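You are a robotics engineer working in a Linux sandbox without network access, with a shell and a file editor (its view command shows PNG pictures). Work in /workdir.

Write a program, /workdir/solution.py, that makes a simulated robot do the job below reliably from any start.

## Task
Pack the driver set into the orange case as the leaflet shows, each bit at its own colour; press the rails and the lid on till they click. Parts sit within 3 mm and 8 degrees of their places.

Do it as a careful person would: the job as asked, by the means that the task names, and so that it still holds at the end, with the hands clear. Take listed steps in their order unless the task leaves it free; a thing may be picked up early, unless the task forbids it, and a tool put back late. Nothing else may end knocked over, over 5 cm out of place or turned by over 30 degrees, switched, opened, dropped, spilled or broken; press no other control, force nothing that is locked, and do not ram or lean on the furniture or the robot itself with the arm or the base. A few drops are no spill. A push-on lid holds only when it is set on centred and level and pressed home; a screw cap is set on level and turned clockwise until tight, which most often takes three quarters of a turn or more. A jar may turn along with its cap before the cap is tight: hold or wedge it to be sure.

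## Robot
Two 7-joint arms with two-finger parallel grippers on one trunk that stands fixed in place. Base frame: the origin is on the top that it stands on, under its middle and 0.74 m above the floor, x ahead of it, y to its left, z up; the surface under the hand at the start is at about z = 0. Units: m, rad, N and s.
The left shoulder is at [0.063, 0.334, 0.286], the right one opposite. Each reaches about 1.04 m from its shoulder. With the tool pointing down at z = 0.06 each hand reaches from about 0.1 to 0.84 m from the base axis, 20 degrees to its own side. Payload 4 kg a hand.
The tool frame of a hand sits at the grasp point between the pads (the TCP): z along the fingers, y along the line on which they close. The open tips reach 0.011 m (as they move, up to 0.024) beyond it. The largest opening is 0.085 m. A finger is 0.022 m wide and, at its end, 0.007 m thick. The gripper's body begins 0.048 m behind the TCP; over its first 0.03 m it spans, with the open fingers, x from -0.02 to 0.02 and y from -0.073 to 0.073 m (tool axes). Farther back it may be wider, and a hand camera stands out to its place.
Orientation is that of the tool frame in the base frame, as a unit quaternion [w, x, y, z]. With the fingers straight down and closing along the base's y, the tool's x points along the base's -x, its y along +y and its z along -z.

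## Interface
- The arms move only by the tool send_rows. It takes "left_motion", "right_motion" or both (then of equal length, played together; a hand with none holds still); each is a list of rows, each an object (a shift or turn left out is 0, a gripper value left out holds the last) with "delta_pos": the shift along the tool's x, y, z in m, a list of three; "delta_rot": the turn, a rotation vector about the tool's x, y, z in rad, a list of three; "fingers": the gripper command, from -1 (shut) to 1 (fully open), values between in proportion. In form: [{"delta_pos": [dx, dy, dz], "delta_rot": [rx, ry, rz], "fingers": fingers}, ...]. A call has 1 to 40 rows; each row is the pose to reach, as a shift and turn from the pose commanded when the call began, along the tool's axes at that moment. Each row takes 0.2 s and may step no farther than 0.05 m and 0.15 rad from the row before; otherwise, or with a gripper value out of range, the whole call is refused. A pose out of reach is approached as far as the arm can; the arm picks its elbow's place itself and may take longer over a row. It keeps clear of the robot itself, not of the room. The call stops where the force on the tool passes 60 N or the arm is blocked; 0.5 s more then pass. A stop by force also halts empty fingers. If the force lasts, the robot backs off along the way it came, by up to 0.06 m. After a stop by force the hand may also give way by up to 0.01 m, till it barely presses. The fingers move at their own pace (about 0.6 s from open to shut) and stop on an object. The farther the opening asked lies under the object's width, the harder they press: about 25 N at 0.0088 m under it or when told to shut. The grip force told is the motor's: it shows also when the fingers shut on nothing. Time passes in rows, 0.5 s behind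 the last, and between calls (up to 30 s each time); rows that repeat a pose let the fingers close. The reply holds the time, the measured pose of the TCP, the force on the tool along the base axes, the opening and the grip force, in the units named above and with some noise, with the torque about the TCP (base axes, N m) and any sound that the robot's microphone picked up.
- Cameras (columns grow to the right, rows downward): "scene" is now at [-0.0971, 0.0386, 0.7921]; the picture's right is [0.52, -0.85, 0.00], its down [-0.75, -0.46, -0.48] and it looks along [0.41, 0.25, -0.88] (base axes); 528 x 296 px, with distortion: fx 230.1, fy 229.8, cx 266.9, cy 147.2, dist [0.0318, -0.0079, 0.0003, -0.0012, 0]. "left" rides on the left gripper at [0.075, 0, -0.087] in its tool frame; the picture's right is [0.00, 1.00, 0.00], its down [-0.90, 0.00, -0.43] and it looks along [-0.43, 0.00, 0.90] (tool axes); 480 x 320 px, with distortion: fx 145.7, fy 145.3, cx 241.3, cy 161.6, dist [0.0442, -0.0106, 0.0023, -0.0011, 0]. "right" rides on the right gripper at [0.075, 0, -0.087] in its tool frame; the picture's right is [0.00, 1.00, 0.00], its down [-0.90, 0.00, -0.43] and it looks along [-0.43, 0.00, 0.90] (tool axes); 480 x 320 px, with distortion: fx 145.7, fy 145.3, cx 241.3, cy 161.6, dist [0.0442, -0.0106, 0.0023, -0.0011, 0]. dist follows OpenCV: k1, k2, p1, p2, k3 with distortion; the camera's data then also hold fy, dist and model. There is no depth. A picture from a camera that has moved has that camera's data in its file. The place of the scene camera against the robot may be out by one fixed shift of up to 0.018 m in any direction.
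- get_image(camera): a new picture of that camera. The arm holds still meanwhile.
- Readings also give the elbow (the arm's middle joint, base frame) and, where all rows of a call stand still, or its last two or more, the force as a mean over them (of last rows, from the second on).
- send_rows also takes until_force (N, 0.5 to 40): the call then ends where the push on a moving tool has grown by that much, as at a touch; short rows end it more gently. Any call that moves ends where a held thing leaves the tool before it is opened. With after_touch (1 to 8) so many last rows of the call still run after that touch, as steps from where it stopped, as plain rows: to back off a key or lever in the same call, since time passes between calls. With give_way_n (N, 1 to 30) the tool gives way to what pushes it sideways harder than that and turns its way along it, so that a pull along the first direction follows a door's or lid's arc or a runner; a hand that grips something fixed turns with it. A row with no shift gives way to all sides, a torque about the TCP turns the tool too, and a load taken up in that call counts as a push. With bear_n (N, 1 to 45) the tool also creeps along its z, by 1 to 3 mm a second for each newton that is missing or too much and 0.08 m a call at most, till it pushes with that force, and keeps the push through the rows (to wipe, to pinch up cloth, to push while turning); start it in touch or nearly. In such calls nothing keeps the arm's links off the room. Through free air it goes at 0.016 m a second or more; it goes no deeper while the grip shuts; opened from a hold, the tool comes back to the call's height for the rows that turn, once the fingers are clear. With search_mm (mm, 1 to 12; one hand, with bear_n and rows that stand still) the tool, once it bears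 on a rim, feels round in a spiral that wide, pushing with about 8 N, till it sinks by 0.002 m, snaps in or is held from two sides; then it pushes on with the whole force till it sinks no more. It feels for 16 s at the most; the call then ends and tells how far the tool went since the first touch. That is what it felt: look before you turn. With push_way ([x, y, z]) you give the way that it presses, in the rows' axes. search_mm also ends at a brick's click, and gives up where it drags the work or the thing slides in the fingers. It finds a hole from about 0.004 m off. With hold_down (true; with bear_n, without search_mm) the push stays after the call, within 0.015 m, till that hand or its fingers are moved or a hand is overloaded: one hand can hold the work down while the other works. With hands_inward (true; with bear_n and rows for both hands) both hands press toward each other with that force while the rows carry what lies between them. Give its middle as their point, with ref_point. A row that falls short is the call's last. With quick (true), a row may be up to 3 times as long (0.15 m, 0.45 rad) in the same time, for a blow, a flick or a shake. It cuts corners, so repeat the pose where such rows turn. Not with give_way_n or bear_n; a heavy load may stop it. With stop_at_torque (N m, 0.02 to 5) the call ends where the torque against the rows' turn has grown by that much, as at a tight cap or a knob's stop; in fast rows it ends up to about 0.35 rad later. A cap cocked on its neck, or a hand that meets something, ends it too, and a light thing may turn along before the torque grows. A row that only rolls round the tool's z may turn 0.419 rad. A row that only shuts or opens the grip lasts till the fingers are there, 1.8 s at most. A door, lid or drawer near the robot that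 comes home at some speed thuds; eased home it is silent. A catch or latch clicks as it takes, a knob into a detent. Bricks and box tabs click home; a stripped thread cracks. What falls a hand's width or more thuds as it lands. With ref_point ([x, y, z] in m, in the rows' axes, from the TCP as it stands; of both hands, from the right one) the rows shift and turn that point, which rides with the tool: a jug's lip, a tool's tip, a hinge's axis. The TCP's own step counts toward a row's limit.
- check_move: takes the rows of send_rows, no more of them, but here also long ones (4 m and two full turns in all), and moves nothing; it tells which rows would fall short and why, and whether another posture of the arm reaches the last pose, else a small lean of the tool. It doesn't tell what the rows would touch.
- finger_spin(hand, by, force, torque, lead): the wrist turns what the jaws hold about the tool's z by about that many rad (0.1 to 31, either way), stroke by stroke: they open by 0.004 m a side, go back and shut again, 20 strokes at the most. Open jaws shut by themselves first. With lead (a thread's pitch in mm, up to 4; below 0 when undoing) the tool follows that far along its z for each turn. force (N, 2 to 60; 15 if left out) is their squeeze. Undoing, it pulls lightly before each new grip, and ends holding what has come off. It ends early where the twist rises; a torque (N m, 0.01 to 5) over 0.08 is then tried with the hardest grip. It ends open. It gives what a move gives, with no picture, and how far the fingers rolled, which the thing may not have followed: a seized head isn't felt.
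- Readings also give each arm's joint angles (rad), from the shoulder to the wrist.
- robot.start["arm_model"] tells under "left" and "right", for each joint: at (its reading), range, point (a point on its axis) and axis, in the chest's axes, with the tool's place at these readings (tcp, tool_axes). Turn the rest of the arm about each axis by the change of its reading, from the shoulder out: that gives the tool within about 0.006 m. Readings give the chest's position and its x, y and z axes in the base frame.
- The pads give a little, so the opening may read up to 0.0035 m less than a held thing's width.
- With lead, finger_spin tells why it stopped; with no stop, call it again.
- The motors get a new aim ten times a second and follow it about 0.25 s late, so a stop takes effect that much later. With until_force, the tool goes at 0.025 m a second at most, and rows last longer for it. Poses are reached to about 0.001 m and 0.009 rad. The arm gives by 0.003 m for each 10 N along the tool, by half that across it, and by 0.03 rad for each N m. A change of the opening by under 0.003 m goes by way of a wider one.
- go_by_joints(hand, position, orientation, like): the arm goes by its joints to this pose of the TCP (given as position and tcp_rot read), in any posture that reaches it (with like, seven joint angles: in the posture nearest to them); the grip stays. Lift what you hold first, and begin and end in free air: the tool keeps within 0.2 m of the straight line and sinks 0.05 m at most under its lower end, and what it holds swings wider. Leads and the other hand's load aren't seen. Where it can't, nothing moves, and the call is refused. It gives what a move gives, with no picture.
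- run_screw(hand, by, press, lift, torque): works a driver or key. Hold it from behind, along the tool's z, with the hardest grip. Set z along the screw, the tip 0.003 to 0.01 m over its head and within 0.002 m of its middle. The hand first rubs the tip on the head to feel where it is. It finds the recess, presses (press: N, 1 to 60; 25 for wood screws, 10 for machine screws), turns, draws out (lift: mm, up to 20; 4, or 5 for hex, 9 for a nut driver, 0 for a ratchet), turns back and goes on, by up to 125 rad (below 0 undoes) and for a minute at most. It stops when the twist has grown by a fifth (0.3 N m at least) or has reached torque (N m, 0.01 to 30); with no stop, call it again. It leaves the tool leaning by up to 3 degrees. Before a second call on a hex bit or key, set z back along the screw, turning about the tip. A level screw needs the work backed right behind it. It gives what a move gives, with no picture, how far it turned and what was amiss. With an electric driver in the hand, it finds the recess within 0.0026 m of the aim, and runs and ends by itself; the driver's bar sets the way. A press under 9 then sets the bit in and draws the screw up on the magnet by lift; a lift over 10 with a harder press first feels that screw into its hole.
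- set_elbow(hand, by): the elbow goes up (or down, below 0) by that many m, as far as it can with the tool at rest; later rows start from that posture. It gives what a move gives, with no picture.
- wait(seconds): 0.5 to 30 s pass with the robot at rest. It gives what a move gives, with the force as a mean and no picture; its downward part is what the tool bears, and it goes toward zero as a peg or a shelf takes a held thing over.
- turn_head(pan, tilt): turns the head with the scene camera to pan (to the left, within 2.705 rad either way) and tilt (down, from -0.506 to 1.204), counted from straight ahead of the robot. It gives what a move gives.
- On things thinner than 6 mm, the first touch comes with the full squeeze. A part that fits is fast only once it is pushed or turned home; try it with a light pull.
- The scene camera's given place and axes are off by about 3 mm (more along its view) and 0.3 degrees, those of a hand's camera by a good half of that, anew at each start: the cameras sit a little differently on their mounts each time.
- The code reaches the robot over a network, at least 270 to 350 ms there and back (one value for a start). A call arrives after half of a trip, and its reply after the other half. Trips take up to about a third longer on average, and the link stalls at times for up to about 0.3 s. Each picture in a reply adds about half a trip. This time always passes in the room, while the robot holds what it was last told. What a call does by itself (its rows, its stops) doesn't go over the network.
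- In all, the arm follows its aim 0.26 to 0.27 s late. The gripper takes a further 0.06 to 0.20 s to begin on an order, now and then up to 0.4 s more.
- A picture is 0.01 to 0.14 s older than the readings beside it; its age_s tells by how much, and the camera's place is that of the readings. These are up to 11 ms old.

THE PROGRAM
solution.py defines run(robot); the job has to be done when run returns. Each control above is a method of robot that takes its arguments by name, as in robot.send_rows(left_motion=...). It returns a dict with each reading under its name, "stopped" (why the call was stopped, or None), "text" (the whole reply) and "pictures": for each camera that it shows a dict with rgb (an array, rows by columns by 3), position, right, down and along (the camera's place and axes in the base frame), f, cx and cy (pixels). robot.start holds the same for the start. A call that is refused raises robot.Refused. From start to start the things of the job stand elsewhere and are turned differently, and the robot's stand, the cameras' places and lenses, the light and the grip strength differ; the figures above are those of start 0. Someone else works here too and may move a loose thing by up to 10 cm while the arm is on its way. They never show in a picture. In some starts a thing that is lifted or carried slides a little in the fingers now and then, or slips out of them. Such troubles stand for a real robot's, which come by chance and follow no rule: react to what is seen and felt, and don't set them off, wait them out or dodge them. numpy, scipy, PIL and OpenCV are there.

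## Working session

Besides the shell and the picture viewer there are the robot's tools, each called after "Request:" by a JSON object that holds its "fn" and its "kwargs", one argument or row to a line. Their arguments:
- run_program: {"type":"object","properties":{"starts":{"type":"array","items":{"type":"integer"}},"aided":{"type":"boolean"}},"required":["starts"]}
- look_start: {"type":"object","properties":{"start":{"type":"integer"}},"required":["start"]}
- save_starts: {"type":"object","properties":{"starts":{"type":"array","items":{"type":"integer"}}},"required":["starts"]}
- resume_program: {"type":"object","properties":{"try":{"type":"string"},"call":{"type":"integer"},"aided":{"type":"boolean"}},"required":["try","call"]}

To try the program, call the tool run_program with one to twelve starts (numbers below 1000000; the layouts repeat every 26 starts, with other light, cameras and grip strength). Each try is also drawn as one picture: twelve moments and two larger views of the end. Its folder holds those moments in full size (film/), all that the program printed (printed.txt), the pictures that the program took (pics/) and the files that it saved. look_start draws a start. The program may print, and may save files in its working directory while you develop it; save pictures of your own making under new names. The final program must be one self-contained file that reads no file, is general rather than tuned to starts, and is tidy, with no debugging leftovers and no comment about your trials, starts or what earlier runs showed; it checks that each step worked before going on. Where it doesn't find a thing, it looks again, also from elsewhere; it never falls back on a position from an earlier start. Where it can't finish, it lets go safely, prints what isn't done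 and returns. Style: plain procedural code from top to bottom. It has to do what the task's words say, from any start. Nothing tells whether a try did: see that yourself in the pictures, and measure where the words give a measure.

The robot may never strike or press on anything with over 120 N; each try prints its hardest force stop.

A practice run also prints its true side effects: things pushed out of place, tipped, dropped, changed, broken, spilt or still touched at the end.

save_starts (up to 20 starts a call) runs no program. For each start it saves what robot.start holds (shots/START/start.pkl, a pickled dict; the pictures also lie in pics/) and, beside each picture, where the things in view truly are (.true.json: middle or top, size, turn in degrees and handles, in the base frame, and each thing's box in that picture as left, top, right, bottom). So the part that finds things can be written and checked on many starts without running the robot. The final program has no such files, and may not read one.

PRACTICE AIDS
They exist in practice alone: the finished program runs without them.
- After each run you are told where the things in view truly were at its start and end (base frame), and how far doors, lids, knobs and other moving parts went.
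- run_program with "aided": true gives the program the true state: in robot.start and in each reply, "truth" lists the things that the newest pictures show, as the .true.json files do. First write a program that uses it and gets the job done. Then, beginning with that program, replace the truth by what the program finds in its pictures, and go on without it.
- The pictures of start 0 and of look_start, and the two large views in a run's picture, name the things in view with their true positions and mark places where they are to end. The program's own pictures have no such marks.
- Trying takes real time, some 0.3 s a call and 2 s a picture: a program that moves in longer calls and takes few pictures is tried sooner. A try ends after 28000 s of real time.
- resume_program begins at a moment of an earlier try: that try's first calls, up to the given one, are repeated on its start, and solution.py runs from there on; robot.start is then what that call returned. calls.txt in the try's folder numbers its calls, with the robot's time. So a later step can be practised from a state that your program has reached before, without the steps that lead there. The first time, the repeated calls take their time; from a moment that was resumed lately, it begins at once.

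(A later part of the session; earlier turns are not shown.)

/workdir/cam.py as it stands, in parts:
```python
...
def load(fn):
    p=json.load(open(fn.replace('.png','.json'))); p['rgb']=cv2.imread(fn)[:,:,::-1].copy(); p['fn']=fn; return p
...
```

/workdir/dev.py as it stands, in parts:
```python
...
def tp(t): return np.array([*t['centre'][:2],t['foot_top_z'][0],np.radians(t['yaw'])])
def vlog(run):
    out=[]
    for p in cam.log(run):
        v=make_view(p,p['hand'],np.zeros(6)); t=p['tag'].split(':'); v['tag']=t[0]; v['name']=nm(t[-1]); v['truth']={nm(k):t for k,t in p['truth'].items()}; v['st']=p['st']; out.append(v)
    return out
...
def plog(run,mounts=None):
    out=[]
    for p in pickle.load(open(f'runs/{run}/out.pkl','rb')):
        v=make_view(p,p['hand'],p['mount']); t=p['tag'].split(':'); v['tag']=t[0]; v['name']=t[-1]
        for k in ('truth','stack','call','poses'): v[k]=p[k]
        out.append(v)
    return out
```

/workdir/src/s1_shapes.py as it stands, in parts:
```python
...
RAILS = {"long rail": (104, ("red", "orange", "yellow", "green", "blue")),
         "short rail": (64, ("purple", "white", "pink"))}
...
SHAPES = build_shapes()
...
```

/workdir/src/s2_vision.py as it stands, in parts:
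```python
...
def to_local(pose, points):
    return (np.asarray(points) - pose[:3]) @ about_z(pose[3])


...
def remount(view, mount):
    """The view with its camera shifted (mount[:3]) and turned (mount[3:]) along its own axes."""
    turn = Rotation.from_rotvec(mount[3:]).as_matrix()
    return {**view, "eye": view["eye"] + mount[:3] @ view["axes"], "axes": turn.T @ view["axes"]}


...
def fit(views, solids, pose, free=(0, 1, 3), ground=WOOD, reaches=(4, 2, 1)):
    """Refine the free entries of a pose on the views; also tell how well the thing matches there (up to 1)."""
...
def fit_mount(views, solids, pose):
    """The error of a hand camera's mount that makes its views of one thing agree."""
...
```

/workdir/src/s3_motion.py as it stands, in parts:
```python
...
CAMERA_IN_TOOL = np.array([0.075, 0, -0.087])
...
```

View /workdir/tmp/a.png

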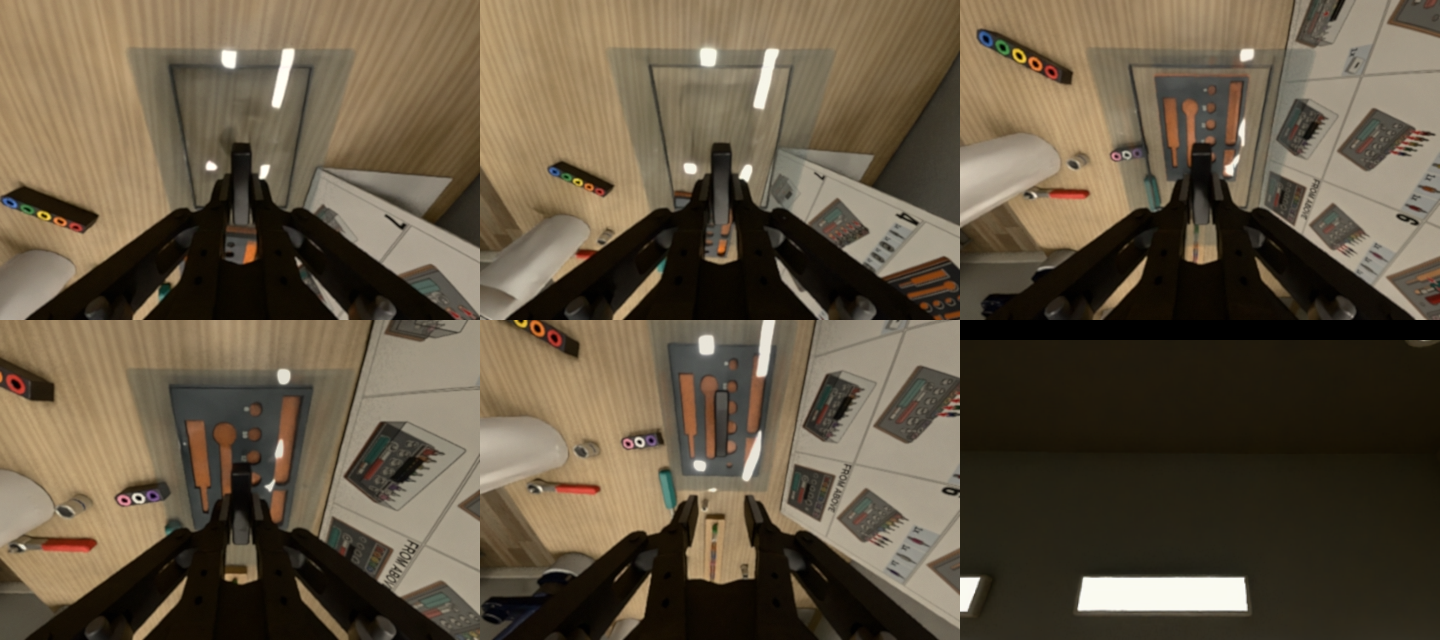

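Request:
{"fn": "run_program", "kwargs": {
  "starts": [26,27,28,29,30,33,34,38,40,42,45,50],
  "aided": true
}}

```text
start 26: the program ran to its end; ended at 270 s after 124 calls; force stops 0; side effects: none; picture: runs/012_start26/film.png
truly, at the start (base frame, m): orange driver case middle [0.382, 0.263, 0.01], turned 84.0 degrees; red collar bit middle [0.449, -0.074, 0.033], turned -84.0 degrees; orange collar bit middle [0.44, 0.003, 0.033], turned -84.0 degrees; yellow collar bit middle [0.455, -0.126, 0.033], turned -84.0 degrees; green collar bit middle [0.435, 0.055, 0.033], turned -84.0 degrees; blue collar bit middle [0.443, -0.023, 0.033], turned -84.0 degrees; purple collar bit middle [0.452, -0.1, 0.033], turned -84.0 degrees; white collar bit middle [0.438, 0.029, 0.033], turned -84.0 degrees; pink collar bit middle [0.446, -0.049, 0.033], turned -84.0 degrees; eight millimetre socket middle [0.256, 0.101, 0.014], turned 38.0 degrees; ten millimetre socket middle [0.263, 0.153, 0.014], turned -159.0 degrees; twelve millimetre socket middle [0.649, -0.03, 0.014], turned -174.0 degrees; fourteen millimetre socket middle [0.249, -0.194, 0.014], turned -104.0 degrees; seventeen millimetre socket middle [0.293, -0.102, 0.014], turned -145.0 degrees; extension bar middle [0.357, -0.028, 0.027], turned -70.0 degrees; ratchet middle [0.133, 0.009, 0.012], turned -56.0 degrees
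truly, at the end (base frame, m): orange driver case middle [0.382, 0.263, 0.01], turned 84.0 degrees; ten millimetre socket middle [0.263, 0.153, 0.014], turned -159.0 degrees; extension bar middle [0.357, -0.028, 0.027], turned -70.0 degrees; teal bit driver middle [0.314, 0.036, 0.011], turned 156.0 degrees; long bit rail middle [0.17, 0.493, 0.011], turned -42.0 degrees; clear case lid middle [0.382, 0.263, 0.056], turned 84.0 degrees; leaflet middle [0.619, 0.235, 0.133], turned -87.0 degrees; long beech block middle [0.445, -0.036, 0.009], turned -84.0 degrees; long torch body middle [0.37, -0.534, 0.066], turned -90.0 degrees

start 27: the program ran to its end; ended at 296 s after 123 calls; force stops 0; side effects: none; picture: runs/012_start27/film.png
truly, at the start (base frame, m): orange driver case middle [0.33, 0.184, 0.01], turned -95.0 degrees; red collar bit middle [0.454, -0.181, 0.033], turned -99.0 degrees; orange collar bit middle [0.465, -0.104, 0.033], turned -99.0 degrees; yellow collar bit middle [0.446, -0.232, 0.033], turned -99.0 degrees; green collar bit middle [0.473, -0.053, 0.033], turned -99.0 degrees; blue collar bit middle [0.461, -0.13, 0.033], turned -99.0 degrees; purple collar bit middle [0.45, -0.207, 0.033], turned -99.0 degrees; white collar bit middle [0.469, -0.078, 0.033], turned -99.0 degrees; pink collar bit middle [0.457, -0.155, 0.033], turned -99.0 degrees; eight millimetre socket middle [0.524, -0.004, 0.014], turned -162.0 degrees; ten millimetre socket middle [0.388, -0.201, 0.014], turned 67.0 degrees; twelve millimetre socket middle [0.48, 0.152, 0.014], turned -29.0 degrees; fourteen millimetre socket middle [0.214, -0.225, 0.014], turned -71.0 degrees; seventeen millimetre socket middle [0.213, -0.11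, 0.014], turned 1.0 degrees; extension bar middle [0.259, -0.113, 0.027], turned -77.0 degrees; ratchet middle [0.189, 0.017, 0.012], turned 143.0 degrees
truly, at the end (base frame, m): orange driver case middle [0.33, 0.184, 0.01], turned -95.0 degrees; eight millimetre socket middle [0.524, -0.004, 0.014], turned -162.0 degrees; ten millimetre socket middle [0.388, -0.201, 0.014], turned 67.0 degrees; twelve millimetre socket middle [0.48, 0.152, 0.014], turned -29.0 degrees; extension bar middle [0.259, -0.113, 0.027], turned -77.0 degrees; ratchet middle [0.189, 0.017, 0.012], turned 143.0 degrees; teal bit driver middle [0.282, -0.027, 0.011], turned -82.0 degrees; short bit rail middle [0.383, -0.099, 0.011], turned 93.0 degrees; clear case lid middle [0.33, 0.184, 0.056], turned -95.0 degrees; leaflet middle [0.612, 0.244, 0.133], turned -88.0 degrees; long beech block middle [0.459, -0.142, 0.009], turned -99.0 degrees; long torch body middle [0.37, -0.634, 0.066], turned -90.0 degrees; burnt lamp module middle [0.29, -0.514, 0.012], turned -90.0 degrees

start 28: the program ran to its end; ended at 289 s after 122 calls; force stops 0; side effects: none; picture: runs/012_start28/film.png
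truly, at the start (base frame, m): orange driver case middle [0.386, 0.196, 0.01], turned -73.0 degrees; red collar bit middle [0.455, -0.162, 0.033], turned -94.0 degrees; orange collar bit middle [0.461, -0.084, 0.033], turned -94.0 degrees; yellow collar bit middle [0.452, -0.214, 0.033], turned -94.0 degrees; green collar bit middle [0.464, -0.032, 0.033], turned -94.0 degrees; blue collar bit middle [0.459, -0.11, 0.033], turned -94.0 degrees; purple collar bit middle [0.454, -0.188, 0.033], turned -94.0 degrees; white collar bit middle [0.462, -0.058, 0.033], turned -94.0 degrees; pink collar bit middle [0.457, -0.136, 0.033], turned -94.0 degrees; eight millimetre socket middle [0.142, -0.072, 0.014], turned -162.0 degrees; ten millimetre socket middle [0.29, -0.168, 0.014], turned -161.0 degrees; twelve millimetre socket middle [0.29, 0.021, 0.014], turned 173.0 degrees; fourteen millimetre socket middle [0.332, 0.011, 0.014], turned 163.0 degrees; seventeen millimetre socket middle [0.389, -0.023, 0.014], turned -71.0 degrees; extension bar middle [0.142, -0.03, 0.027], turned -113.0 degrees; ratchet middle [0.204, 0.094, 0.012], turned -174.0 degrees
truly, at the end (base frame, m): orange driver case middle [0.386, 0.196, 0.01], turned -73.0 degrees; red collar bit middle [0.455, -0.162, 0.033], turned -94.0 degrees; orange collar bit middle [0.461, -0.084, 0.033], turned -94.0 degrees; blue collar bit middle [0.459, -0.11, 0.033], turned -94.0 degrees; pink collar bit middle [0.457, -0.136, 0.033], turned -94.0 degrees; eight millimetre socket middle [0.142, -0.072, 0.014], turned -162.0 degrees; twelve millimetre socket middle [0.29, 0.021, 0.014], turned 173.0 degrees; fourteen millimetre socket middle [0.332, 0.011, 0.014], turned 163.0 degrees; seventeen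 millimetre socket middle [0.389, -0.023, 0.014], turned -71.0 degrees; extension bar middle [0.142, -0.03, 0.027], turned -113.0 degrees; ratchet middle [0.204, 0.094, 0.012], turned -174.0 degrees; teal bit driver middle [0.35, -0.091, 0.011], turned 23.0 degrees; long bit rail middle [0.18, 0.337, 0.011], turned 140.0 degrees; short bit rail middle [0.664, -0.203, 0.011], turned -172.0 degrees; clear case lid middle [0.386, 0.196, 0.056], turned -73.0 degrees; leaflet middle [0.624, 0.154, 0.133], turned -90.0 degrees

start 29: the program ran to its end; ended at 294 s after 123 calls; force stops 0; side effects: none; picture: runs/012_start29/film.png
truly, at the start (base frame, m): orange driver case middle [0.405, 0.172, 0.01], turned -97.0 degrees; red collar bit middle [0.414, -0.181, 0.033], turned -83.0 degrees; orange collar bit middle [0.404, -0.103, 0.033], turned -83.0 degrees; yellow collar bit middle [0.42, -0.232, 0.033], turned -83.0 degrees; green collar bit middle [0.398, -0.051, 0.033], turned -83.0 degrees; blue collar bit middle [0.408, -0.129, 0.033], turned -83.0 degrees; purple collar bit middle [0.417, -0.206, 0.033], turned -83.0 degrees; white collar bit middle [0.401, -0.077, 0.033], turned -83.0 degrees; pink collar bit middle [0.411, -0.155, 0.033], turned -83.0 degrees; eight millimetre socket middle [0.271, 0.163, 0.014], turned -100.0 degrees; ten millimetre socket middle [0.089, -0.143, 0.014], turned 131.0 degrees; twelve millimetre socket middle [0.262, 0.108, 0.014], turned -150.0 degrees; fourteen millimetre socket middle [0.499, -0.235, 0.014], turned -55.0 degrees; seventeen millimetre socket middle [0.251, 0.334, 0.014], turned -96.0 degrees; extension bar middle [0.331, -0.144, 0.027], turned -55.0 degrees; ratchet middle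 [0.1, 0.023, 0.012], turned -61.0 degrees
truly, at the end (base frame, m): orange driver case middle [0.405, 0.172, 0.01], turned -97.0 degrees; green collar bit middle [0.398, -0.051, 0.033], turned -83.0 degrees; eight millimetre socket middle [0.271, 0.163, 0.014], turned -100.0 degrees; twelve millimetre socket middle [0.262, 0.108, 0.014], turned -150.0 degrees; fourteen millimetre socket middle [0.499, -0.235, 0.014], turned -55.0 degrees; seventeen millimetre socket middle [0.251, 0.334, 0.014], turned -96.0 degrees; ratchet middle [0.1, 0.023, 0.012], turned -61.0 degrees; teal bit driver middle [0.278, -0.065, 0.011], turned -90.0 degrees; long bit rail middle [0.172, 0.412, 0.011], turned -125.0 degrees; short bit rail middle [0.162, 0.138, 0.011], turned -56.0 degrees; clear case lid middle [0.405, 0.172, 0.056], turned -97.0 degrees; leaflet middle [0.625, 0.144, 0.133], turned -91.0 degrees; long beech block middle [0.409, -0.142, 0.009], turned -83.0 degrees; long torch body middle [0.37, -0.634, 0.066], turned -90.0 degrees; burnt lamp module middle [0.29, -0.514, 0.012], turned -90.0 degrees

start 30: the program ran to its end; ended at 300 s after 126 calls; force stops 0; side effects: none; picture: runs/012_start30/film.png
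truly, at the start (base frame, m): orange driver case middle [0.306, -0.002, 0.01], turned -85.0 degrees; red collar bit middle [0.402, -0.276, 0.033], turned -96.0 degrees; orange collar bit middle [0.41, -0.199, 0.033], turned -96.0 degrees; yellow collar bit middle [0.397, -0.328, 0.033], turned -96.0 degrees; green collar bit middle [0.415, -0.147, 0.033], turned -96.0 degrees; blue collar bit middle [0.407, -0.225, 0.033], turned -96.0 degrees; purple collar bit middle [0.399, -0.302, 0.033], turned -96.0 degrees; white collar bit middle [0.413, -0.173, 0.033], turned -96.0 degrees; pink collar bit middle [0.405, -0.25, 0.033], turned -96.0 degrees; eight millimetre socket middle [0.489, -0.287, 0.014], turned -141.0 degrees; ten millimetre socket middle [0.286, -0.165, 0.014], turned -111.0 degrees; twelve millimetre socket middle [0.437, 0.017, 0.014], turned -46.0 degrees; fourteen millimetre socket middle [0.186, -0.237, 0.014], turned -175.0 degrees; seventeen millimetre socket middle [0.385, -0.448, 0.014], turned 31.0 degrees; extension bar middle [0.234, -0.24, 0.027], turned -100.0 degrees; ratchet middle [0.122, 0.107, 0.012], turned 7.0 degrees
truly, at the end (base frame, m): orange driver case middle [0.306, -0.002, 0.01], turned -85.0 degrees; green collar bit middle [0.415, -0.147, 0.033], turned -96.0 degrees; white collar bit middle [0.413, -0.173, 0.033], turned -96.0 degrees; eight millimetre socket middle [0.489, -0.287, 0.014], turned -141.0 degrees; ten millimetre socket middle [0.286, -0.165, 0.014], turned -111.0 degrees; twelve millimetre socket middle [0.437, 0.017, 0.014], turned -46.0 degrees; seventeen millimetre socket middle [0.385, -0.448, 0.014], turned 31.0 degrees; ratchet middle [0.122, 0.107, 0.012], turned 7.0 degrees; teal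 bit driver middle [0.156, -0.135, 0.011], turned 63.0 degrees; short bit rail middle [0.3, -0.331, 0.011], turned 134.0 degrees; clear case lid middle [0.306, -0.002, 0.056], turned -85.0 degrees; long beech block middle [0.406, -0.237, 0.009], turned -96.0 degrees; leaflet middle [0.564, 0.0, 0.133], turned -90.0 degrees; burnt lamp module middle [0.24, -0.664, 0.012], turned -90.0 degrees; long torch body middle [0.32, -0.784, 0.066], turned -90.0 degrees; torch head middle [0.29, -0.584, 0.028], turned -90.0 degrees

start 33: the program ran to its end; ended at 313 s after 123 calls; force stops 0; side effects: none; picture: runs/012_start33/film.png
truly, at the start (base frame, m): orange driver case middle [0.364, 0.249, 0.01], turned -78.0 degrees; red collar bit middle [0.475, -0.034, 0.033], turned -90.0 degrees; orange collar bit middle [0.475, 0.044, 0.033], turned -90.0 degrees; yellow collar bit middle [0.475, -0.086, 0.033], turned -90.0 degrees; green collar bit middle [0.475, 0.096, 0.033], turned -90.0 degrees; blue collar bit middle [0.475, 0.018, 0.033], turned -90.0 degrees; purple collar bit middle [0.475, -0.06, 0.033], turned -90.0 degrees; white collar bit middle [0.475, 0.07, 0.033], turned -90.0 degrees; pink collar bit middle [0.475, -0.008, 0.033], turned -90.0 degrees; eight millimetre socket middle [0.245, 0.351, 0.014], turned -41.0 degrees; ten millimetre socket middle [0.62, -0.108, 0.014], turned -1.0 degrees; twelve millimetre socket middle [0.205, -0.051, 0.014], turned -46.0 degrees; fourteen millimetre socket middle [0.323, -0.124, 0.014], turned -45.0 degrees; seventeen millimetre socket middle [0.12, 0.09, 0.014], turned -168.0 degrees; extension bar middle [0.35, 0.02, 0.027], turned -108.0 degrees; ratchet middle [0.587,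 -0.009, 0.012], turned -112.0 degrees
truly, at the end (base frame, m): orange driver case middle [0.364, 0.249, 0.01], turned -78.0 degrees; orange collar bit middle [0.475, 0.044, 0.033], turned -90.0 degrees; green collar bit middle [0.475, 0.096, 0.033], turned -90.0 degrees; white collar bit middle [0.475, 0.07, 0.033], turned -90.0 degrees; eight millimetre socket middle [0.245, 0.351, 0.014], turned -41.0 degrees; fourteen millimetre socket middle [0.323, -0.124, 0.014], turned -45.0 degrees; seventeen millimetre socket middle [0.12, 0.09, 0.014], turned -168.0 degrees; extension bar middle [0.35, 0.02, 0.027], turned -108.0 degrees; ratchet middle [0.587, -0.009, 0.012], turned -112.0 degrees; teal bit driver middle [0.094, 0.143, 0.011], turned 174.0 degrees; short bit rail middle [0.349, -0.194, 0.011], turned -108.0 degrees; clear case lid middle [0.364, 0.249, 0.056], turned -78.0 degrees; long beech block middle [0.475, 0.005, 0.009], turned -90.0 degrees; leaflet middle [0.622, 0.296, 0.133], turned -90.0 degrees; long torch body middle [0.37, -0.534, 0.066], turned -90.0 degrees

start 34: the program ran to its end; ended at 300 s after 123 calls; force stops 0; side effects: none; picture: runs/012_start34/film.png
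truly, at the start (base frame, m): orange driver case middle [0.384, 0.167, 0.01], turned -90.0 degrees; red collar bit middle [0.399, -0.196, 0.033], turned -99.0 degrees; orange collar bit middle [0.411, -0.119, 0.033], turned -99.0 degrees; yellow collar bit middle [0.391, -0.248, 0.033], turned -99.0 degrees; green collar bit middle [0.42, -0.068, 0.033], turned -99.0 degrees; blue collar bit middle [0.407, -0.145, 0.033], turned -99.0 degrees; purple collar bit middle [0.395, -0.222, 0.033], turned -99.0 degrees; white collar bit middle [0.416, -0.094, 0.033], turned -99.0 degrees; pink collar bit middle [0.403, -0.171, 0.033], turned -99.0 degrees; eight millimetre socket middle [0.163, -0.156, 0.014], turned -27.0 degrees; ten millimetre socket middle [0.321, -0.01, 0.014], turned -86.0 degrees; twelve millimetre socket middle [0.476, -0.056, 0.014], turned 146.0 degrees; fourteen millimetre socket middle [0.141, 0.038, 0.014], turned -174.0 degrees; seventeen millimetre socket middle [0.39, 0.014, 0.014], turned -54.0 degrees; extension bar middle [0.161, -0.122, 0.027], turned -103.0 degrees; ratchet middle [0.181, 0.279, 0.012], turned 44.0 degrees
truly, at the end (base frame, m): orange driver case middle [0.384, 0.167, 0.01], turned -90.0 degrees; red collar bit middle [0.399, -0.196, 0.033], turned -99.0 degrees; orange collar bit middle [0.411, -0.119, 0.033], turned -99.0 degrees; green collar bit middle [0.42, -0.068, 0.033], turned -99.0 degrees; blue collar bit middle [0.407, -0.145, 0.033], turned -99.0 degrees; purple collar bit middle [0.395, -0.222, 0.033], turned -99.0 degrees; white collar bit middle [0.416, -0.094, 0.033], turned -99.0 degrees; pink collar bit middle [0.403, -0.171, 0.033], turned -99.0 degrees; eight millimetre socket middle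 [0.163, -0.156, 0.014], turned -27.0 degrees; fourteen millimetre socket middle [0.141, 0.038, 0.014], turned -174.0 degrees; seventeen millimetre socket middle [0.39, 0.014, 0.014], turned -54.0 degrees; ratchet middle [0.181, 0.279, 0.012], turned 44.0 degrees; teal bit driver middle [0.19, 0.093, 0.011], turned -99.0 degrees; short bit rail middle [0.612, -0.193, 0.011], turned -44.0 degrees; clear case lid middle [0.384, 0.167, 0.056], turned -90.0 degrees; leaflet middle [0.619, 0.163, 0.133], turned -91.0 degrees

start 38: the program ran to its end; ended at 291 s after 122 calls; force stops 0; side effects: none; picture: runs/012_start38/film.png
truly, at the start (base frame, m): orange driver case middle [0.405, 0.152, 0.01], turned -99.0 degrees; red collar bit middle [0.442, -0.126, 0.033], turned -93.0 degrees; orange collar bit middle [0.446, -0.048, 0.033], turned -93.0 degrees; yellow collar bit middle [0.44, -0.178, 0.033], turned -93.0 degrees; green collar bit middle [0.448, 0.004, 0.033], turned -93.0 degrees; blue collar bit middle [0.445, -0.074, 0.033], turned -93.0 degrees; purple collar bit middle [0.441, -0.152, 0.033], turned -93.0 degrees; white collar bit middle [0.447, -0.022, 0.033], turned -93.0 degrees; pink collar bit middle [0.443, -0.1, 0.033], turned -93.0 degrees; eight millimetre socket middle [0.327, -0.064, 0.014], turned -161.0 degrees; ten millimetre socket middle [0.245, -0.04, 0.014], turned 105.0 degrees; twelve millimetre socket middle [0.283, -0.284, 0.014], turned -56.0 degrees; fourteen millimetre socket middle [0.213, -0.125, 0.014], turned -146.0 degrees; seventeen millimetre socket middle [0.373, -0.113, 0.014], turned -95.0 degrees; extension bar middle [0.29, -0.137, 0.027], turned -86.0 degrees; ratchet middle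 [0.1, 0.06, 0.012], turned 83.0 degrees
truly, at the end (base frame, m): orange driver case middle [0.405, 0.152, 0.01], turned -99.0 degrees; orange collar bit middle [0.446, -0.048, 0.033], turned -93.0 degrees; green collar bit middle [0.448, 0.004, 0.033], turned -93.0 degrees; blue collar bit middle [0.445, -0.074, 0.033], turned -93.0 degrees; white collar bit middle [0.447, -0.022, 0.033], turned -93.0 degrees; pink collar bit middle [0.443, -0.1, 0.033], turned -93.0 degrees; eight millimetre socket middle [0.327, -0.064, 0.014], turned -161.0 degrees; ten millimetre socket middle [0.245, -0.04, 0.014], turned 105.0 degrees; fourteen millimetre socket middle [0.213, -0.125, 0.014], turned -146.0 degrees; extension bar middle [0.29, -0.137, 0.027], turned -86.0 degrees; ratchet middle [0.1, 0.06, 0.012], turned 83.0 degrees; teal bit driver middle [0.213, 0.052, 0.011], turned -146.0 degrees; long bit rail middle [0.246, 0.195, 0.011], turned -72.0 degrees; short bit rail middle [0.473, -0.299, 0.011], turned 111.0 degrees; clear case lid middle [0.405, 0.152, 0.056], turned -99.0 degrees; leaflet middle [0.623, 0.165, 0.133], turned -90.0 degrees

start 40: the program ran to its end; ended at 310 s after 124 calls; force stops 0; side effects: none; picture: runs/012_start40/film.png
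truly, at the start (base frame, m): orange driver case middle [0.362, 0.236, 0.01], turned -89.0 degrees; red collar bit middle [0.448, -0.048, 0.033], turned -87.0 degrees; orange collar bit middle [0.443, 0.03, 0.033], turned -87.0 degrees; yellow collar bit middle [0.451, -0.1, 0.033], turned -87.0 degrees; green collar bit middle [0.44, 0.081, 0.033], turned -87.0 degrees; blue collar bit middle [0.445, 0.004, 0.033], turned -87.0 degrees; purple collar bit middle [0.45, -0.074, 0.033], turned -87.0 degrees; white collar bit middle [0.442, 0.056, 0.033], turned -87.0 degrees; pink collar bit middle [0.446, -0.022, 0.033], turned -87.0 degrees; eight millimetre socket middle [0.358, -0.011, 0.014], turned 23.0 degrees; ten millimetre socket middle [0.603, -0.115, 0.014], turned -26.0 degrees; twelve millimetre socket middle [0.492, 0.378, 0.014], turned -144.0 degrees; fourteen millimetre socket middle [0.301, 0.089, 0.014], turned -54.0 degrees; seventeen millimetre socket middle [0.657, -0.008, 0.014], turned 26.0 degrees; extension bar middle [0.261, -0.026, 0.027], turned -51.0 degrees; ratchet middle [0.322, -0.158, 0.012], turned -124.0 degrees
truly, at the end (base frame, m): orange driver case middle [0.361, 0.236, 0.01], turned -89.0 degrees; green collar bit middle [0.44, 0.081, 0.033], turned -87.0 degrees; eight millimetre socket middle [0.358, -0.011, 0.014], turned 23.0 degrees; fourteen millimetre socket middle [0.301, 0.089, 0.014], turned -54.0 degrees; seventeen millimetre socket middle [0.657, -0.008, 0.014], turned 26.0 degrees; ratchet middle [0.322, -0.158, 0.012], turned -124.0 degrees; teal bit driver middle [0.08, 0.149, 0.011], turned -109.0 degrees; long bit rail middle [0.198, 0.307, 0.011], turned -151.0 degrees; short bit rail middle [0.361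, 0.035, 0.011], turned 175.0 degrees; clear case lid middle [0.361, 0.236, 0.056], turned -89.0 degrees; long beech block middle [0.446, -0.009, 0.009], turned -87.0 degrees; leaflet middle [0.626, 0.27, 0.133], turned -89.0 degrees; long torch body middle [0.37, -0.534, 0.066], turned -90.0 degrees

start 42: the program ran to its end; ended at 295 s after 124 calls; force stops 0; side effects: none; picture: runs/012_start42/film.png
truly, at the start (base frame, m): orange driver case middle [0.359, 0.262, 0.01], turned -100.0 degrees; red collar bit middle [0.455, -0.032, 0.033], turned -98.0 degrees; orange collar bit middle [0.466, 0.045, 0.033], turned -98.0 degrees; yellow collar bit middle [0.447, -0.084, 0.033], turned -98.0 degrees; green collar bit middle [0.474, 0.096, 0.033], turned -98.0 degrees; blue collar bit middle [0.462, 0.019, 0.033], turned -98.0 degrees; purple collar bit middle [0.451, -0.058, 0.033], turned -98.0 degrees; white collar bit middle [0.47, 0.07, 0.033], turned -98.0 degrees; pink collar bit middle [0.459, -0.007, 0.033], turned -98.0 degrees; eight millimetre socket middle [0.302, 0.069, 0.014], turned -14.0 degrees; ten millimetre socket middle [0.41, -0.156, 0.014], turned 24.0 degrees; twelve millimetre socket middle [0.186, -0.005, 0.014], turned -18.0 degrees; fourteen millimetre socket middle [0.213, 0.145, 0.014], turned 177.0 degrees; seventeen millimetre socket middle [0.213, 0.203, 0.014], turned -24.0 degrees; extension bar middle [0.355, 0.001, 0.027], turned -96.0 degrees; ratchet middle [0.162, 0.393, 0.012], turned -175.0 degrees
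truly, at the end (base frame, m): orange driver case middle [0.359, 0.262, 0.01], turned -100.0 degrees; red collar bit middle [0.455, -0.032, 0.033], turned -98.0 degrees; orange collar bit middle [0.466, 0.045, 0.033], turned -98.0 degrees; yellow collar bit middle [0.447, -0.084, 0.033], turned -98.0 degrees; green collar bit middle [0.474, 0.096, 0.033], turned -98.0 degrees; blue collar bit middle [0.462, 0.019, 0.033], turned -98.0 degrees; purple collar bit middle [0.451, -0.058, 0.033], turned -98.0 degrees; white collar bit middle [0.47, 0.07, 0.033], turned -98.0 degrees; pink collar bit middle [0.459, -0.007, 0.033], turned -98.0 degrees; eight millimetre socket middle [0.302, 0.069, 0.014], turned -14.0 degrees; twelve millimetre socket middle [0.186, -0.005, 0.014], turned -18.0 degrees; seventeen millimetre socket middle [0.213, 0.203, 0.014], turned -24.0 degrees; ratchet middle [0.162, 0.393, 0.012], turned -175.0 degrees; teal bit driver middle [0.092, 0.216, 0.011], turned 148.0 degrees; long bit rail middle [0.209, 0.539, 0.011], turned -176.0 degrees; short bit rail middle [0.599, -0.047, 0.011], turned 165.0 degrees

start 45: the program ran to its end; ended at 278 s after 123 calls; force stops 0; side effects: none; picture: runs/012_start45/film.png
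truly, at the start (base frame, m): orange driver case middle [0.365, 0.15, 0.01], turned -90.0 degrees; red collar bit middle [0.459, -0.169, 0.033], turned -82.0 degrees; orange collar bit middle [0.448, -0.092, 0.033], turned -82.0 degrees; yellow collar bit middle [0.467, -0.221, 0.033], turned -82.0 degrees; green collar bit middle [0.441, -0.04, 0.033], turned -82.0 degrees; blue collar bit middle [0.452, -0.118, 0.033], turned -82.0 degrees; purple collar bit middle [0.463, -0.195, 0.033], turned -82.0 degrees; white collar bit middle [0.445, -0.066, 0.033], turned -82.0 degrees; pink collar bit middle [0.456, -0.143, 0.033], turned -82.0 degrees; eight millimetre socket middle [0.405, 0.023, 0.014], turned -52.0 degrees; ten millimetre socket middle [0.568, -0.211, 0.014], turned -130.0 degrees; twelve millimetre socket middle [0.486, 0.217, 0.014], turned 52.0 degrees; fourteen millimetre socket middle [0.26, 0.048, 0.014], turned -17.0 degrees; seventeen millimetre socket middle [0.17, 0.185, 0.014], turned 171.0 degrees; extension bar middle [0.392, -0.188, 0.027], turned -113.0 degrees; ratchet middle [0.295, -0.073, 0.012], turned -88.0 degrees
truly, at the end (base frame, m): orange driver case middle [0.365, 0.15, 0.01], turned -90.0 degrees; eight millimetre socket middle [0.405, 0.023, 0.014], turned -52.0 degrees; ten millimetre socket middle [0.568, -0.211, 0.014], turned -130.0 degrees; twelve millimetre socket middle [0.486, 0.217, 0.014], turned 52.0 degrees; fourteen millimetre socket middle [0.26, 0.048, 0.014], turned -17.0 degrees; seventeen millimetre socket middle [0.17, 0.185, 0.014], turned 171.0 degrees; extension bar middle [0.392, -0.188, 0.027], turned -113.0 degrees; ratchet middle [0.295, -0.073, 0.012], turned -88.0 degrees; teal bit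 driver middle [0.212, -0.051, 0.011], turned -129.0 degrees; long bit rail middle [0.243, 0.152, 0.011], turned -68.0 degrees; short bit rail middle [0.474, 0.157, 0.011], turned 91.0 degrees; clear case lid middle [0.365, 0.15, 0.056], turned -90.0 degrees; leaflet middle [0.617, 0.153, 0.133], turned -90.0 degrees; long beech block middle [0.454, -0.131, 0.009], turned -82.0 degrees; long torch body middle [0.37, -0.634, 0.066], turned -90.0 degrees; burnt lamp module middle [0.29, -0.514, 0.012], turned -90.0 degrees

start 50: the program ran to its end; ended at 277 s after 122 calls; force stops 0; side effects: none; picture: runs/012_start50/film.png
truly, at the start (base frame, m): orange driver case middle [0.348, 0.279, 0.01], turned -90.0 degrees; red collar bit middle [0.417, -0.046, 0.033], turned -99.0 degrees; orange collar bit middle [0.429, 0.032, 0.033], turned -99.0 degrees; yellow collar bit middle [0.409, -0.097, 0.033], turned -99.0 degrees; green collar bit middle [0.437, 0.083, 0.033], turned -99.0 degrees; blue collar bit middle [0.425, 0.006, 0.033], turned -99.0 degrees; purple collar bit middle [0.413, -0.071, 0.033], turned -99.0 degrees; white collar bit middle [0.433, 0.057, 0.033], turned -99.0 degrees; pink collar bit middle [0.421, -0.02, 0.033], turned -99.0 degrees; eight millimetre socket middle [0.265, -0.156, 0.014], turned -88.0 degrees; ten millimetre socket middle [0.358, 0.05, 0.014], turned -135.0 degrees; twelve millimetre socket middle [0.261, 0.051, 0.014], turned 102.0 degrees; fourteen millimetre socket middle [0.386, -0.171, 0.014], turned -145.0 degrees; seventeen millimetre socket middle [0.456, 0.137, 0.014], turned -137.0 degrees; extension bar middle [0.264, 0.008, 0.027], turned -110.0 degrees; ratchet middle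 [0.201, 0.31, 0.012], turned 68.0 degrees
truly, at the end (base frame, m): orange driver case middle [0.348, 0.279, 0.01], turned -90.0 degrees; red collar bit middle [0.417, -0.046, 0.033], turned -99.0 degrees; yellow collar bit middle [0.409, -0.097, 0.033], turned -99.0 degrees; purple collar bit middle [0.413, -0.071, 0.033], turned -99.0 degrees; pink collar bit middle [0.421, -0.02, 0.033], turned -99.0 degrees; eight millimetre socket middle [0.265, -0.156, 0.014], turned -88.0 degrees; ten millimetre socket middle [0.358, 0.05, 0.014], turned -135.0 degrees; fourteen millimetre socket middle [0.386, -0.171, 0.014], turned -145.0 degrees; seventeen millimetre socket middle [0.456, 0.137, 0.014], turned -137.0 degrees; ratchet middle [0.201, 0.31, 0.012], turned 68.0 degrees; teal bit driver middle [0.164, 0.181, 0.011], turned 148.0 degrees; long bit rail middle [0.468, 0.225, 0.011], turned -70.0 degrees; clear case lid middle [0.348, 0.279, 0.056], turned -90.0 degrees; leaflet middle [0.625, 0.226, 0.133], turned -92.0 degrees; long beech block middle [0.423, -0.007, 0.009], turned -99.0 degrees; long torch body middle [0.37, -0.534, 0.066], turned -90.0 degrees
```

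```bash
cd /workdir; for d in runs/012*; do echo $d $(grep -h "ROOM\|NOL\|NOWAY\|MISSING {\|REFUSED\|park False\|Error" $d/printed.txt | tr -d ' ' | sed 's/array//g'| cut -c1-160) $(grep -h "heard" $d/printed.txt | cut -d' ' -f8-) ; done
cat > t9.py <<'E'
from dev import *
import os,collections
D={}
E=collections.defaultdict(list)
for run in sorted(r for r in os.listdir('runs') if r[:3] in('011','012')):
    V=plog(run); T={}
    for v in V:
        if v['tag'] in('scene','x','survey','cal'): T.update(v['truth'])
    M={'scene':np.zeros(6)}; o=[]
    for h in('left','right'):
        C=[v for v in V if v['tag']=='cal' and v['camera']==h]
        M[h],q=fit_mount(C,SHAPES['case'],tp(T['case'])); o.append(q); o.append(len(C))
    print(run,o[1],o[3],(o[0]-o[2])*1000,M['left']*1000,M['right']*1000)
    V=[remount(v,M[v['camera']]) for v in V]
    for v in V:
        if v['tag']=='look':
            n=v['name']; p=tp(v['truth'].get(n,T[n])); big=n in('ratchet','driver','lid') or n in RAILS
            q,s=fit([v],SHAPES[n],p,(0,1,3) if big else (0,1)); d=to_local(p,q[:3]) if big else (q-p)[:3]@np.array([np.cross(v['axes'][0],[0,0,-1]),v['axes'][0]]).T
            E[n].append([*d[:2]*1000,np.degrees(q[3]-p[3]),s])
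    D[run]=(M,T)
pickle.dump(D,open('tmp/cal.pkl','wb'))
for n in sorted(E): e=np.array(E[n]); print(n,e.mean(0),e.std(0),abs(e[:,:3]).max(0),round(e[:,3].min(),2))
E
python3 t9.py
```

```text
runs/012_start26 ROOM[([0.501,-0.532,0.,0.]),([0.51,0.233,0.,0.06])][0.7480.0.0.] 0.1081] [-5.9, -1.6, 22.4] 0.0157 heard: snap
runs/012_start27 ROOM[([0.525,-0.652,0.,-0.02]),([0.504,0.236,0.,0.04])][0.7470.0.-0.06] 0.1091] [-4.4, 4.3, 20.4] 0.016 heard: snap
runs/012_start28 ROOM[([0.531,-0.652,0.,-0.04]),([0.519,0.146,0.,0.04])][0.7530.0.0.] 0.1172] [-7.3, 4.4, 24.6] 0.0159 heard: snap
runs/012_start29 ROOM[([0.513,-0.637,0.,0.]),([0.534,0.149,0.,0.])][0.760.0.-0.01] 0.1133] [-6.5, 2.0, 22.0] 0.0159 heard: snap
runs/012_start30 ROOM[([0.444,-0.001,0.,-0.04]),([0.459,-0.808,0.,-0.06])][0.6970.0.-0.01] 0.1085] [-2.5, 5.9, 21.4] 0.0159 heard: snap
runs/012_start33 ROOM[([0.498,0.296,0.,0.]),([0.486,-0.538,0.,0.])][0.7320.0.-0.07] 0.1105] [-5.6, 0.5, 21.7] 0.0159 heard: snap
runs/012_start34 ROOM[([0.516,-0.646,0.,-0.02]),([0.498,0.164,0.,0.02])][0.7340.0.0.] 0.1082] [-6.2, 0.4, 22.0] 0.0162 heard: snap
runs/012_start38 ROOM[([0.489,-0.64,0.,0.]),([0.492,0.161,0.,0.])][0.730.0.0.] 0.1079] [-5.6, 6.1, 22.9] 0.0159 heard: snap
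runs/012_start40 ROOM[([0.519,-0.547,0.,-0.02]),([0.51,0.26,0.,0.04])][0.7450.0.-0.08] 0.1155] [-5.2, 2.0, 23.1] 0.0161 heard: snap
runs/012_start42 ROOM[([0.522,-0.55,0.,-0.02]),([0.507,0.212,0.,0.])][0.7440.0.0.] 0.1075] [-5.8, 2.0, 21.6] 0.0163 heard: snap
runs/012_start45 ROOM[([0.516,-0.655,0.,-0.04]),([0.504,0.149,0.,0.])][0.7380.0.0.] 0.1078] [-4.5, 2.9, 21.6] 0.0161 heard: snap
runs/012_start50 ROOM[([0.528,-0.556,0.,-0.02]),([0.519,0.215,0.,0.])][0.750.0.0.] 0.1086] [-5.6, 1.4, 23.1] 0.0162 heard: snap
011_start10 4 4 [  1.71   0.44   0.2  -26.28] [-1.33 -1.47  0.83 -5.57 -0.44 -0.12] [ -0.25   0.87   0.83  -0.35  11.28 -24.21]
011_start9 4 4 [-0.3  -1.61  0.94 -5.56] [ 0.68  1.41 -0.23 -2.26 -0.79  3.62] [ 1.64  0.32 -2.53 -0.7   0.41 -0.23]
012_start26 4 4 [  0.73  -1.02  -0.48 -14.51] [ 0.45  1.06 -1.82 -5.44 -1.23 -0.93] [ -1.62  -2.14  -1.76  -1.58   8.25 -15.33]
012_start27 4 4 [-1.58  0.58  0.1   7.5 ] [ -0.37   1.74   0.29  -1.5    5.45 -11.92] [ 1.25  1.32 -0.62 -3.39 -0.57 -2.76]
012_start28 4 4 [ -1.36  -0.8   -0.03 -11.65] [-0.02  1.29 -1.16 -1.42  1.47  0.56] [ 1.23  0.13 -3.3  -2.7   6.9  -5.38]
012_start29 4 4 [-0.65 -1.79 -0.15  1.13] [ 0.48  1.03 -2.37 -0.29  4.89 -1.88] [ 0.27  1.62  0.96 -5.26  3.08  1.48]
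012_start30 4 4 [-0.36  1.68 -0.1  -6.29] [-0.72  0.96 -3.14 -4.5  -2.47  1.18] [-0.47  0.42  2.51 -3.02  2.74 -1.14]
012_start33 4 4 [ 0.67  1.71  0.27 16.97] [ -0.07  -0.15   1.27  -0.9    6.33 -14.31] [-0.08  2.3   2.11  0.39 -1.6   3.38]
012_start34 4 4 [ 1.33  0.8   0.1  -0.47] [-1.68 -0.35  0.37 -2.44  1.05 -2.75] [ 1.93  0.78 -0.51  0.58  3.36 -3.86]
012_start38 4 4 [-0.38  1.34 -0.11 -4.99] [ 1.    0.46 -3.64  1.43  1.96  0.57] [-1.23  1.41  0.43 -1.61  5.24 -4.54]
012_start40 4 4 [-0.83  0.77 -0.05 -2.07] [ 1.27  1.44  0.06 -1.08  1.29 -1.41] [-0.9   0.11  3.17  0.22  5.76 -4.29]
012_start42 4 4 [ -1.83   0.11  -0.2  -11.66] [ 0.32  0.31 -2.21 -5.92  5.06 -2.4 ] [ -0.78  -1.28   1.01  -5.42  10.46 -13.05]
012_start45 4 4 [-0.73  1.7  -0.38  0.31] [ 2.    0.25 -3.75 -3.34  1.49 -3.35] [-0.42 -1.26  0.69 -3.02  5.18  0.32]
012_start50 4 4 [-2.09  0.03  0.29  9.14] [ 0.75 -0.11  0.94 -3.17 -1.97 -3.38] [ 0.82  0.03 -3.98 -1.4  -4.09  3.32]
driver [0.58 0.38 0.11 0.6 ] [1.22 0.94 0.76 0.04] [2.86 1.51 1.61] 0.5
extension [ 0.79 -0.29  0.    0.75] [1.02 1.02 0.   0.05] [2.01 1.76 0.  ] 0.68
green [ 0.21 -0.58  0.    0.52] [0.95 1.17 0.   0.03] [1.76 2.14 0.  ] 0.46
lid [0.2  0.31 0.12 0.53] [0.8  0.9  0.45 0.04] [2.35 1.61 1.12] 0.45
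long rail [ 0.15 -0.1   0.08  0.48] [0.99 1.16 0.33 0.04] [1.82 1.89 0.7 ] 0.39
pink [ 0.19 -0.55  0.    0.48] [1.04 1.21 0.   0.04] [1.88 2.03 0.  ] 0.42
ratchet [-0.89 -0.2   0.14  0.78] [1.17 1.12 0.64 0.02] [3.   2.01 1.94] 0.74
red [ 0.9  -0.65  0.    0.57] [1.16 0.95 0.   0.05] [2.02 2.02 0.  ] 0.49
short rail [-0.34 -0.28  0.38  0.64] [1.24 1.03 0.55 0.04] [2.21 1.51 1.81] 0.56
socket 10 [ 0.51 -0.86  0.    0.74] [0.92 0.97 0.   0.06] [1.87 2.21 0.  ] 0.64
socket 12 [ 1.09 -0.25  0.    0.74] [0.77 1.03 0.   0.04] [2.02 1.86 0.  ] 0.67
socket 14 [ 0.36 -0.52  0.    0.73] [0.97 1.15 0.   0.05] [1.81 2.19 0.  ] 0.67
socket 17 [ 0.73 -0.18  0.    0.72] [0.93 1.07 0.   0.05] [2.31 1.86 0.  ] 0.67
socket 8 [ 0.86 -0.35  0.    0.73] [0.94 1.1  0.   0.05] [2.26 1.99 0.  ] 0.64
white [ 0.15 -0.53  0.    0.68] [1.   1.1  0.   0.06] [1.42 1.98 0.  ] 0.57
yellow [ 0.62 -0.9   0.    0.44] [1.03 1.24 0.   0.05] [1.86 3.03 0.  ] 0.32
```

```bash
cd /workdir && cat > t10.py <<'E'
from dev import *
for run in ('012_start50','012_start27'):
    V=plog(run); T=pickle.load(open('tmp/cal.pkl','rb'))[run][1]; p=tp(T['case'])
    for v in V:
        if v['tag']=='cal':
            q,s=fit([v],SHAPES['case'],p); print(v['camera'],to_local(p,v['eye'])*1000,v['axes'][2],(q-p)*1000,s)
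E
python3 t10.py; grep -B8 -A4 heard runs/012_start28/printed.txt | grep glide | cut -c1-200
```

```text
left [-26.6   0.  192.8] [-0.   -0.43 -0.9 ] [-0.38  1.73  0.   -0.71] 0.73186576
left [-19.8 -34.2 277.8] [ 0.38 -0.21 -0.9 ] [-0.92  1.25  0.    1.49] 0.7555105
left [ 25.4  -0.5 192.3] [ 0.    0.43 -0.9 ] [0.03 0.05 0.   2.45] 0.7370441
left [ -1.   37.7 277.7] [-0.43 -0.   -0.9 ] [1.06 0.85 0.   1.07] 0.74779826
right [-27.    2.4 192.3] [-0.   -0.43 -0.9 ] [ 1.98 -0.62  0.    5.27] 0.61336285
right [ -0.3 -36.6 278.5] [ 0.43  0.   -0.9 ] [2.73 0.78 0.   0.47] 0.68832046
right [ 51.5   1.8 193.1] [ 0.    0.43 -0.9 ] [ 2.4   2.76  0.   -1.85] 0.6276008
right [ -0.4  40.2 278.3] [-0.43  0.   -0.9 ] [1.14 0.73 0.   0.53] 0.69049585
left [-26.78  -0.24 192.8 ] [-0.04 -0.43 -0.9 ] [-0.1   2.5   0.   -0.34] 0.7280404
left [ -0.81 -38.92 277.2 ] [ 0.43 -0.04 -0.9 ] [-2.39  0.81  0.    0.81] 0.7154898
left [ 25.59   0.03 192.7 ] [ 0.04  0.43 -0.9 ] [-0.63 -1.63  0.    2.33] 0.73255134
left [ -1.25  38.34 278.  ] [-0.43  0.04 -0.9 ] [1.82 0.65 0.   0.64] 0.7203394
right [-26.45   1.7  193.1 ] [-0.04 -0.43 -0.9 ] [0.48 1.81 0.   4.86] 0.72201294
right [  0.24 -37.12 278.2 ] [ 0.43 -0.04 -0.9 ] [-0.76 -0.86  0.    5.61] 0.70119184
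right [ 25.94   1.87 193.2 ] [ 0.04  0.43 -0.9 ] [ 2.05 -1.73  0.    6.44] 0.7065469
right [ -0.15  40.74 277.8 ] [-0.43  0.04 -0.9 ] [3.26 0.49 0.   5.31] 0.721329
# 112 glide l 275.4 [0.3862, 0.1963, 0.1186] [0.3, -0.6, -2.1] 0.0159 stopped in row 7 (left hand): touch; the commanded pose now li
# 113 glide l 277.6 [0.3864, 0.1964, 0.1183] [-1.8, 1.6, 6.0] 0.0159 
# 115 glide l 280.3 [0.3865, 0.1964, 0.1183] [-3.0, 1.5, 11.2] 0.0159 
# 117 glide l 283.1 [0.3858, 0.1964, 0.1172] [-7.3, 4.4, 24.6] 0.0159 heard: snap
# 119 glide l 285.5 [0.3856, 0.1965, 0.1172] [-0.4, 0.2, 0.9] 0.0408 
# 120 glide l 286.9 [0.3867, 0.1956, 0.1584] [-0.5, -0.5, 0.4] 0.0408 
```

```bash
cd /workdir && cat > t10.py <<'E'
from dev import *
for run in ('009_start1','009_start6','009_start13','009_start18','009_start15'):
    V=vlog(run)
    for h in('left','right'):
        o=[];g=[]
        for v in V:
            if v['camera']==h:
                st=v['st']; R=Rotation.from_quat(np.roll(st[h+'_tcp_rot'],-1)).as_matrix(); o.append(v['eye']-st[h+'_position']-R@CAMERA_IN_TOOL)
                if v['tag'] in('carry','over','grip') and v['name'] in v['truth']: g.append([*R[:2,1],R[:,1]@(np.array(v['truth'][v['name']]['centre'])-st[h+'_position'])*1000])
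        g=np.array(g)
        print(run,h,np.mean(o,0)*1000,np.std(o,0)*1000,len(g),np.linalg.lstsq(g[:,:2],g[:,2],rcond=0.1)[0] if len(g) else '')
D=pickle.load(open('tmp/cal.pkl','rb'))
for run in list(D)[:8]:
    M,T=D[run]; V=[remount(v,M[v['camera']]) for v in plog(run) if v['tag']=='look']; s=run
    for h in('left','right'):
        o=[]
        for v in V:
            if v['camera']==h:
                n=v['name']; p=tp(v['truth'].get(n,T[n])); o.append((fit([v],SHAPES[n],p)[0]-p)[:2]*1000)
        if o: s+=f' {h} {len(o)} {np.mean(o,0)} {np.std(o,0)}'
    print(s)
E
python3 t10.py
```

```text
009_start1 left [0.41 0.19 0.54] [0.27 0.25 0.29] 24 [-0.08 -0.16]
009_start1 right [ 0.42 -1.19  0.89] [0.26 0.26 0.28] 12 [ 0.08 -0.03]
009_start6 left [-0.38  0.21  0.56] [0.24 0.23 0.31] 45 [0.03 0.15]
009_start6 right [0.59 1.31 0.84] [0.29 0.31 0.35] 6 [ 0.02 -0.62]
009_start13 left [ 0.64 -0.01  0.65] [0.2  0.23 0.41] 18 [-0.05  0.31]
009_start13 right [-0.18 -1.73  1.13] [0.22 0.24 0.31] 21 [-0.07 -0.37]
009_start18 left [-0.16  0.42  0.59] [0.22 0.28 0.3 ] 12 [0.02 0.1 ]
009_start18 right [1.32 0.42 0.88] [0.25 0.33 0.25] 6 [-0.06  0.15]
009_start15 left [-0.3   0.3   0.62] [0.24 0.25 0.27] 24 [0.1  0.01]
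009_start15 right [0.89 1.01 0.98] [0.24 0.2  0.25] 27 [-0.03 -0.17]
011_start10 left 2 [ 0.97 -0.48] [0.12 0.07] right 14 [-1.43 -1.03] [0.71 0.44]
011_start9 left 1 [-1.18 -0.31] [0. 0.] right 15 [-0.28  1.12] [0.38 0.45]
012_start26 left 2 [-0.81 -0.29] [0.36 0.39] right 14 [-1.28  0.57] [0.55 0.37]
012_start27 left 1 [-1.29  1.21] [0. 0.] right 15 [1.53 0.05] [0.33 0.44]
012_start28 left 1 [-1.84  0.8 ] [0. 0.] right 15 [1.04 1.38] [0.37 0.39]
012_start29 left 1 [-0.72  0.51] [0. 0.] right 15 [0.11 1.47] [0.53 0.54]
012_start30 right 16 [ 0.65 -1.67] [0.33 0.4 ]
012_start33 left 1 [1.18 0.19] [0. 0.] right 15 [ 0.36 -1.48] [0.37 0.35]
```

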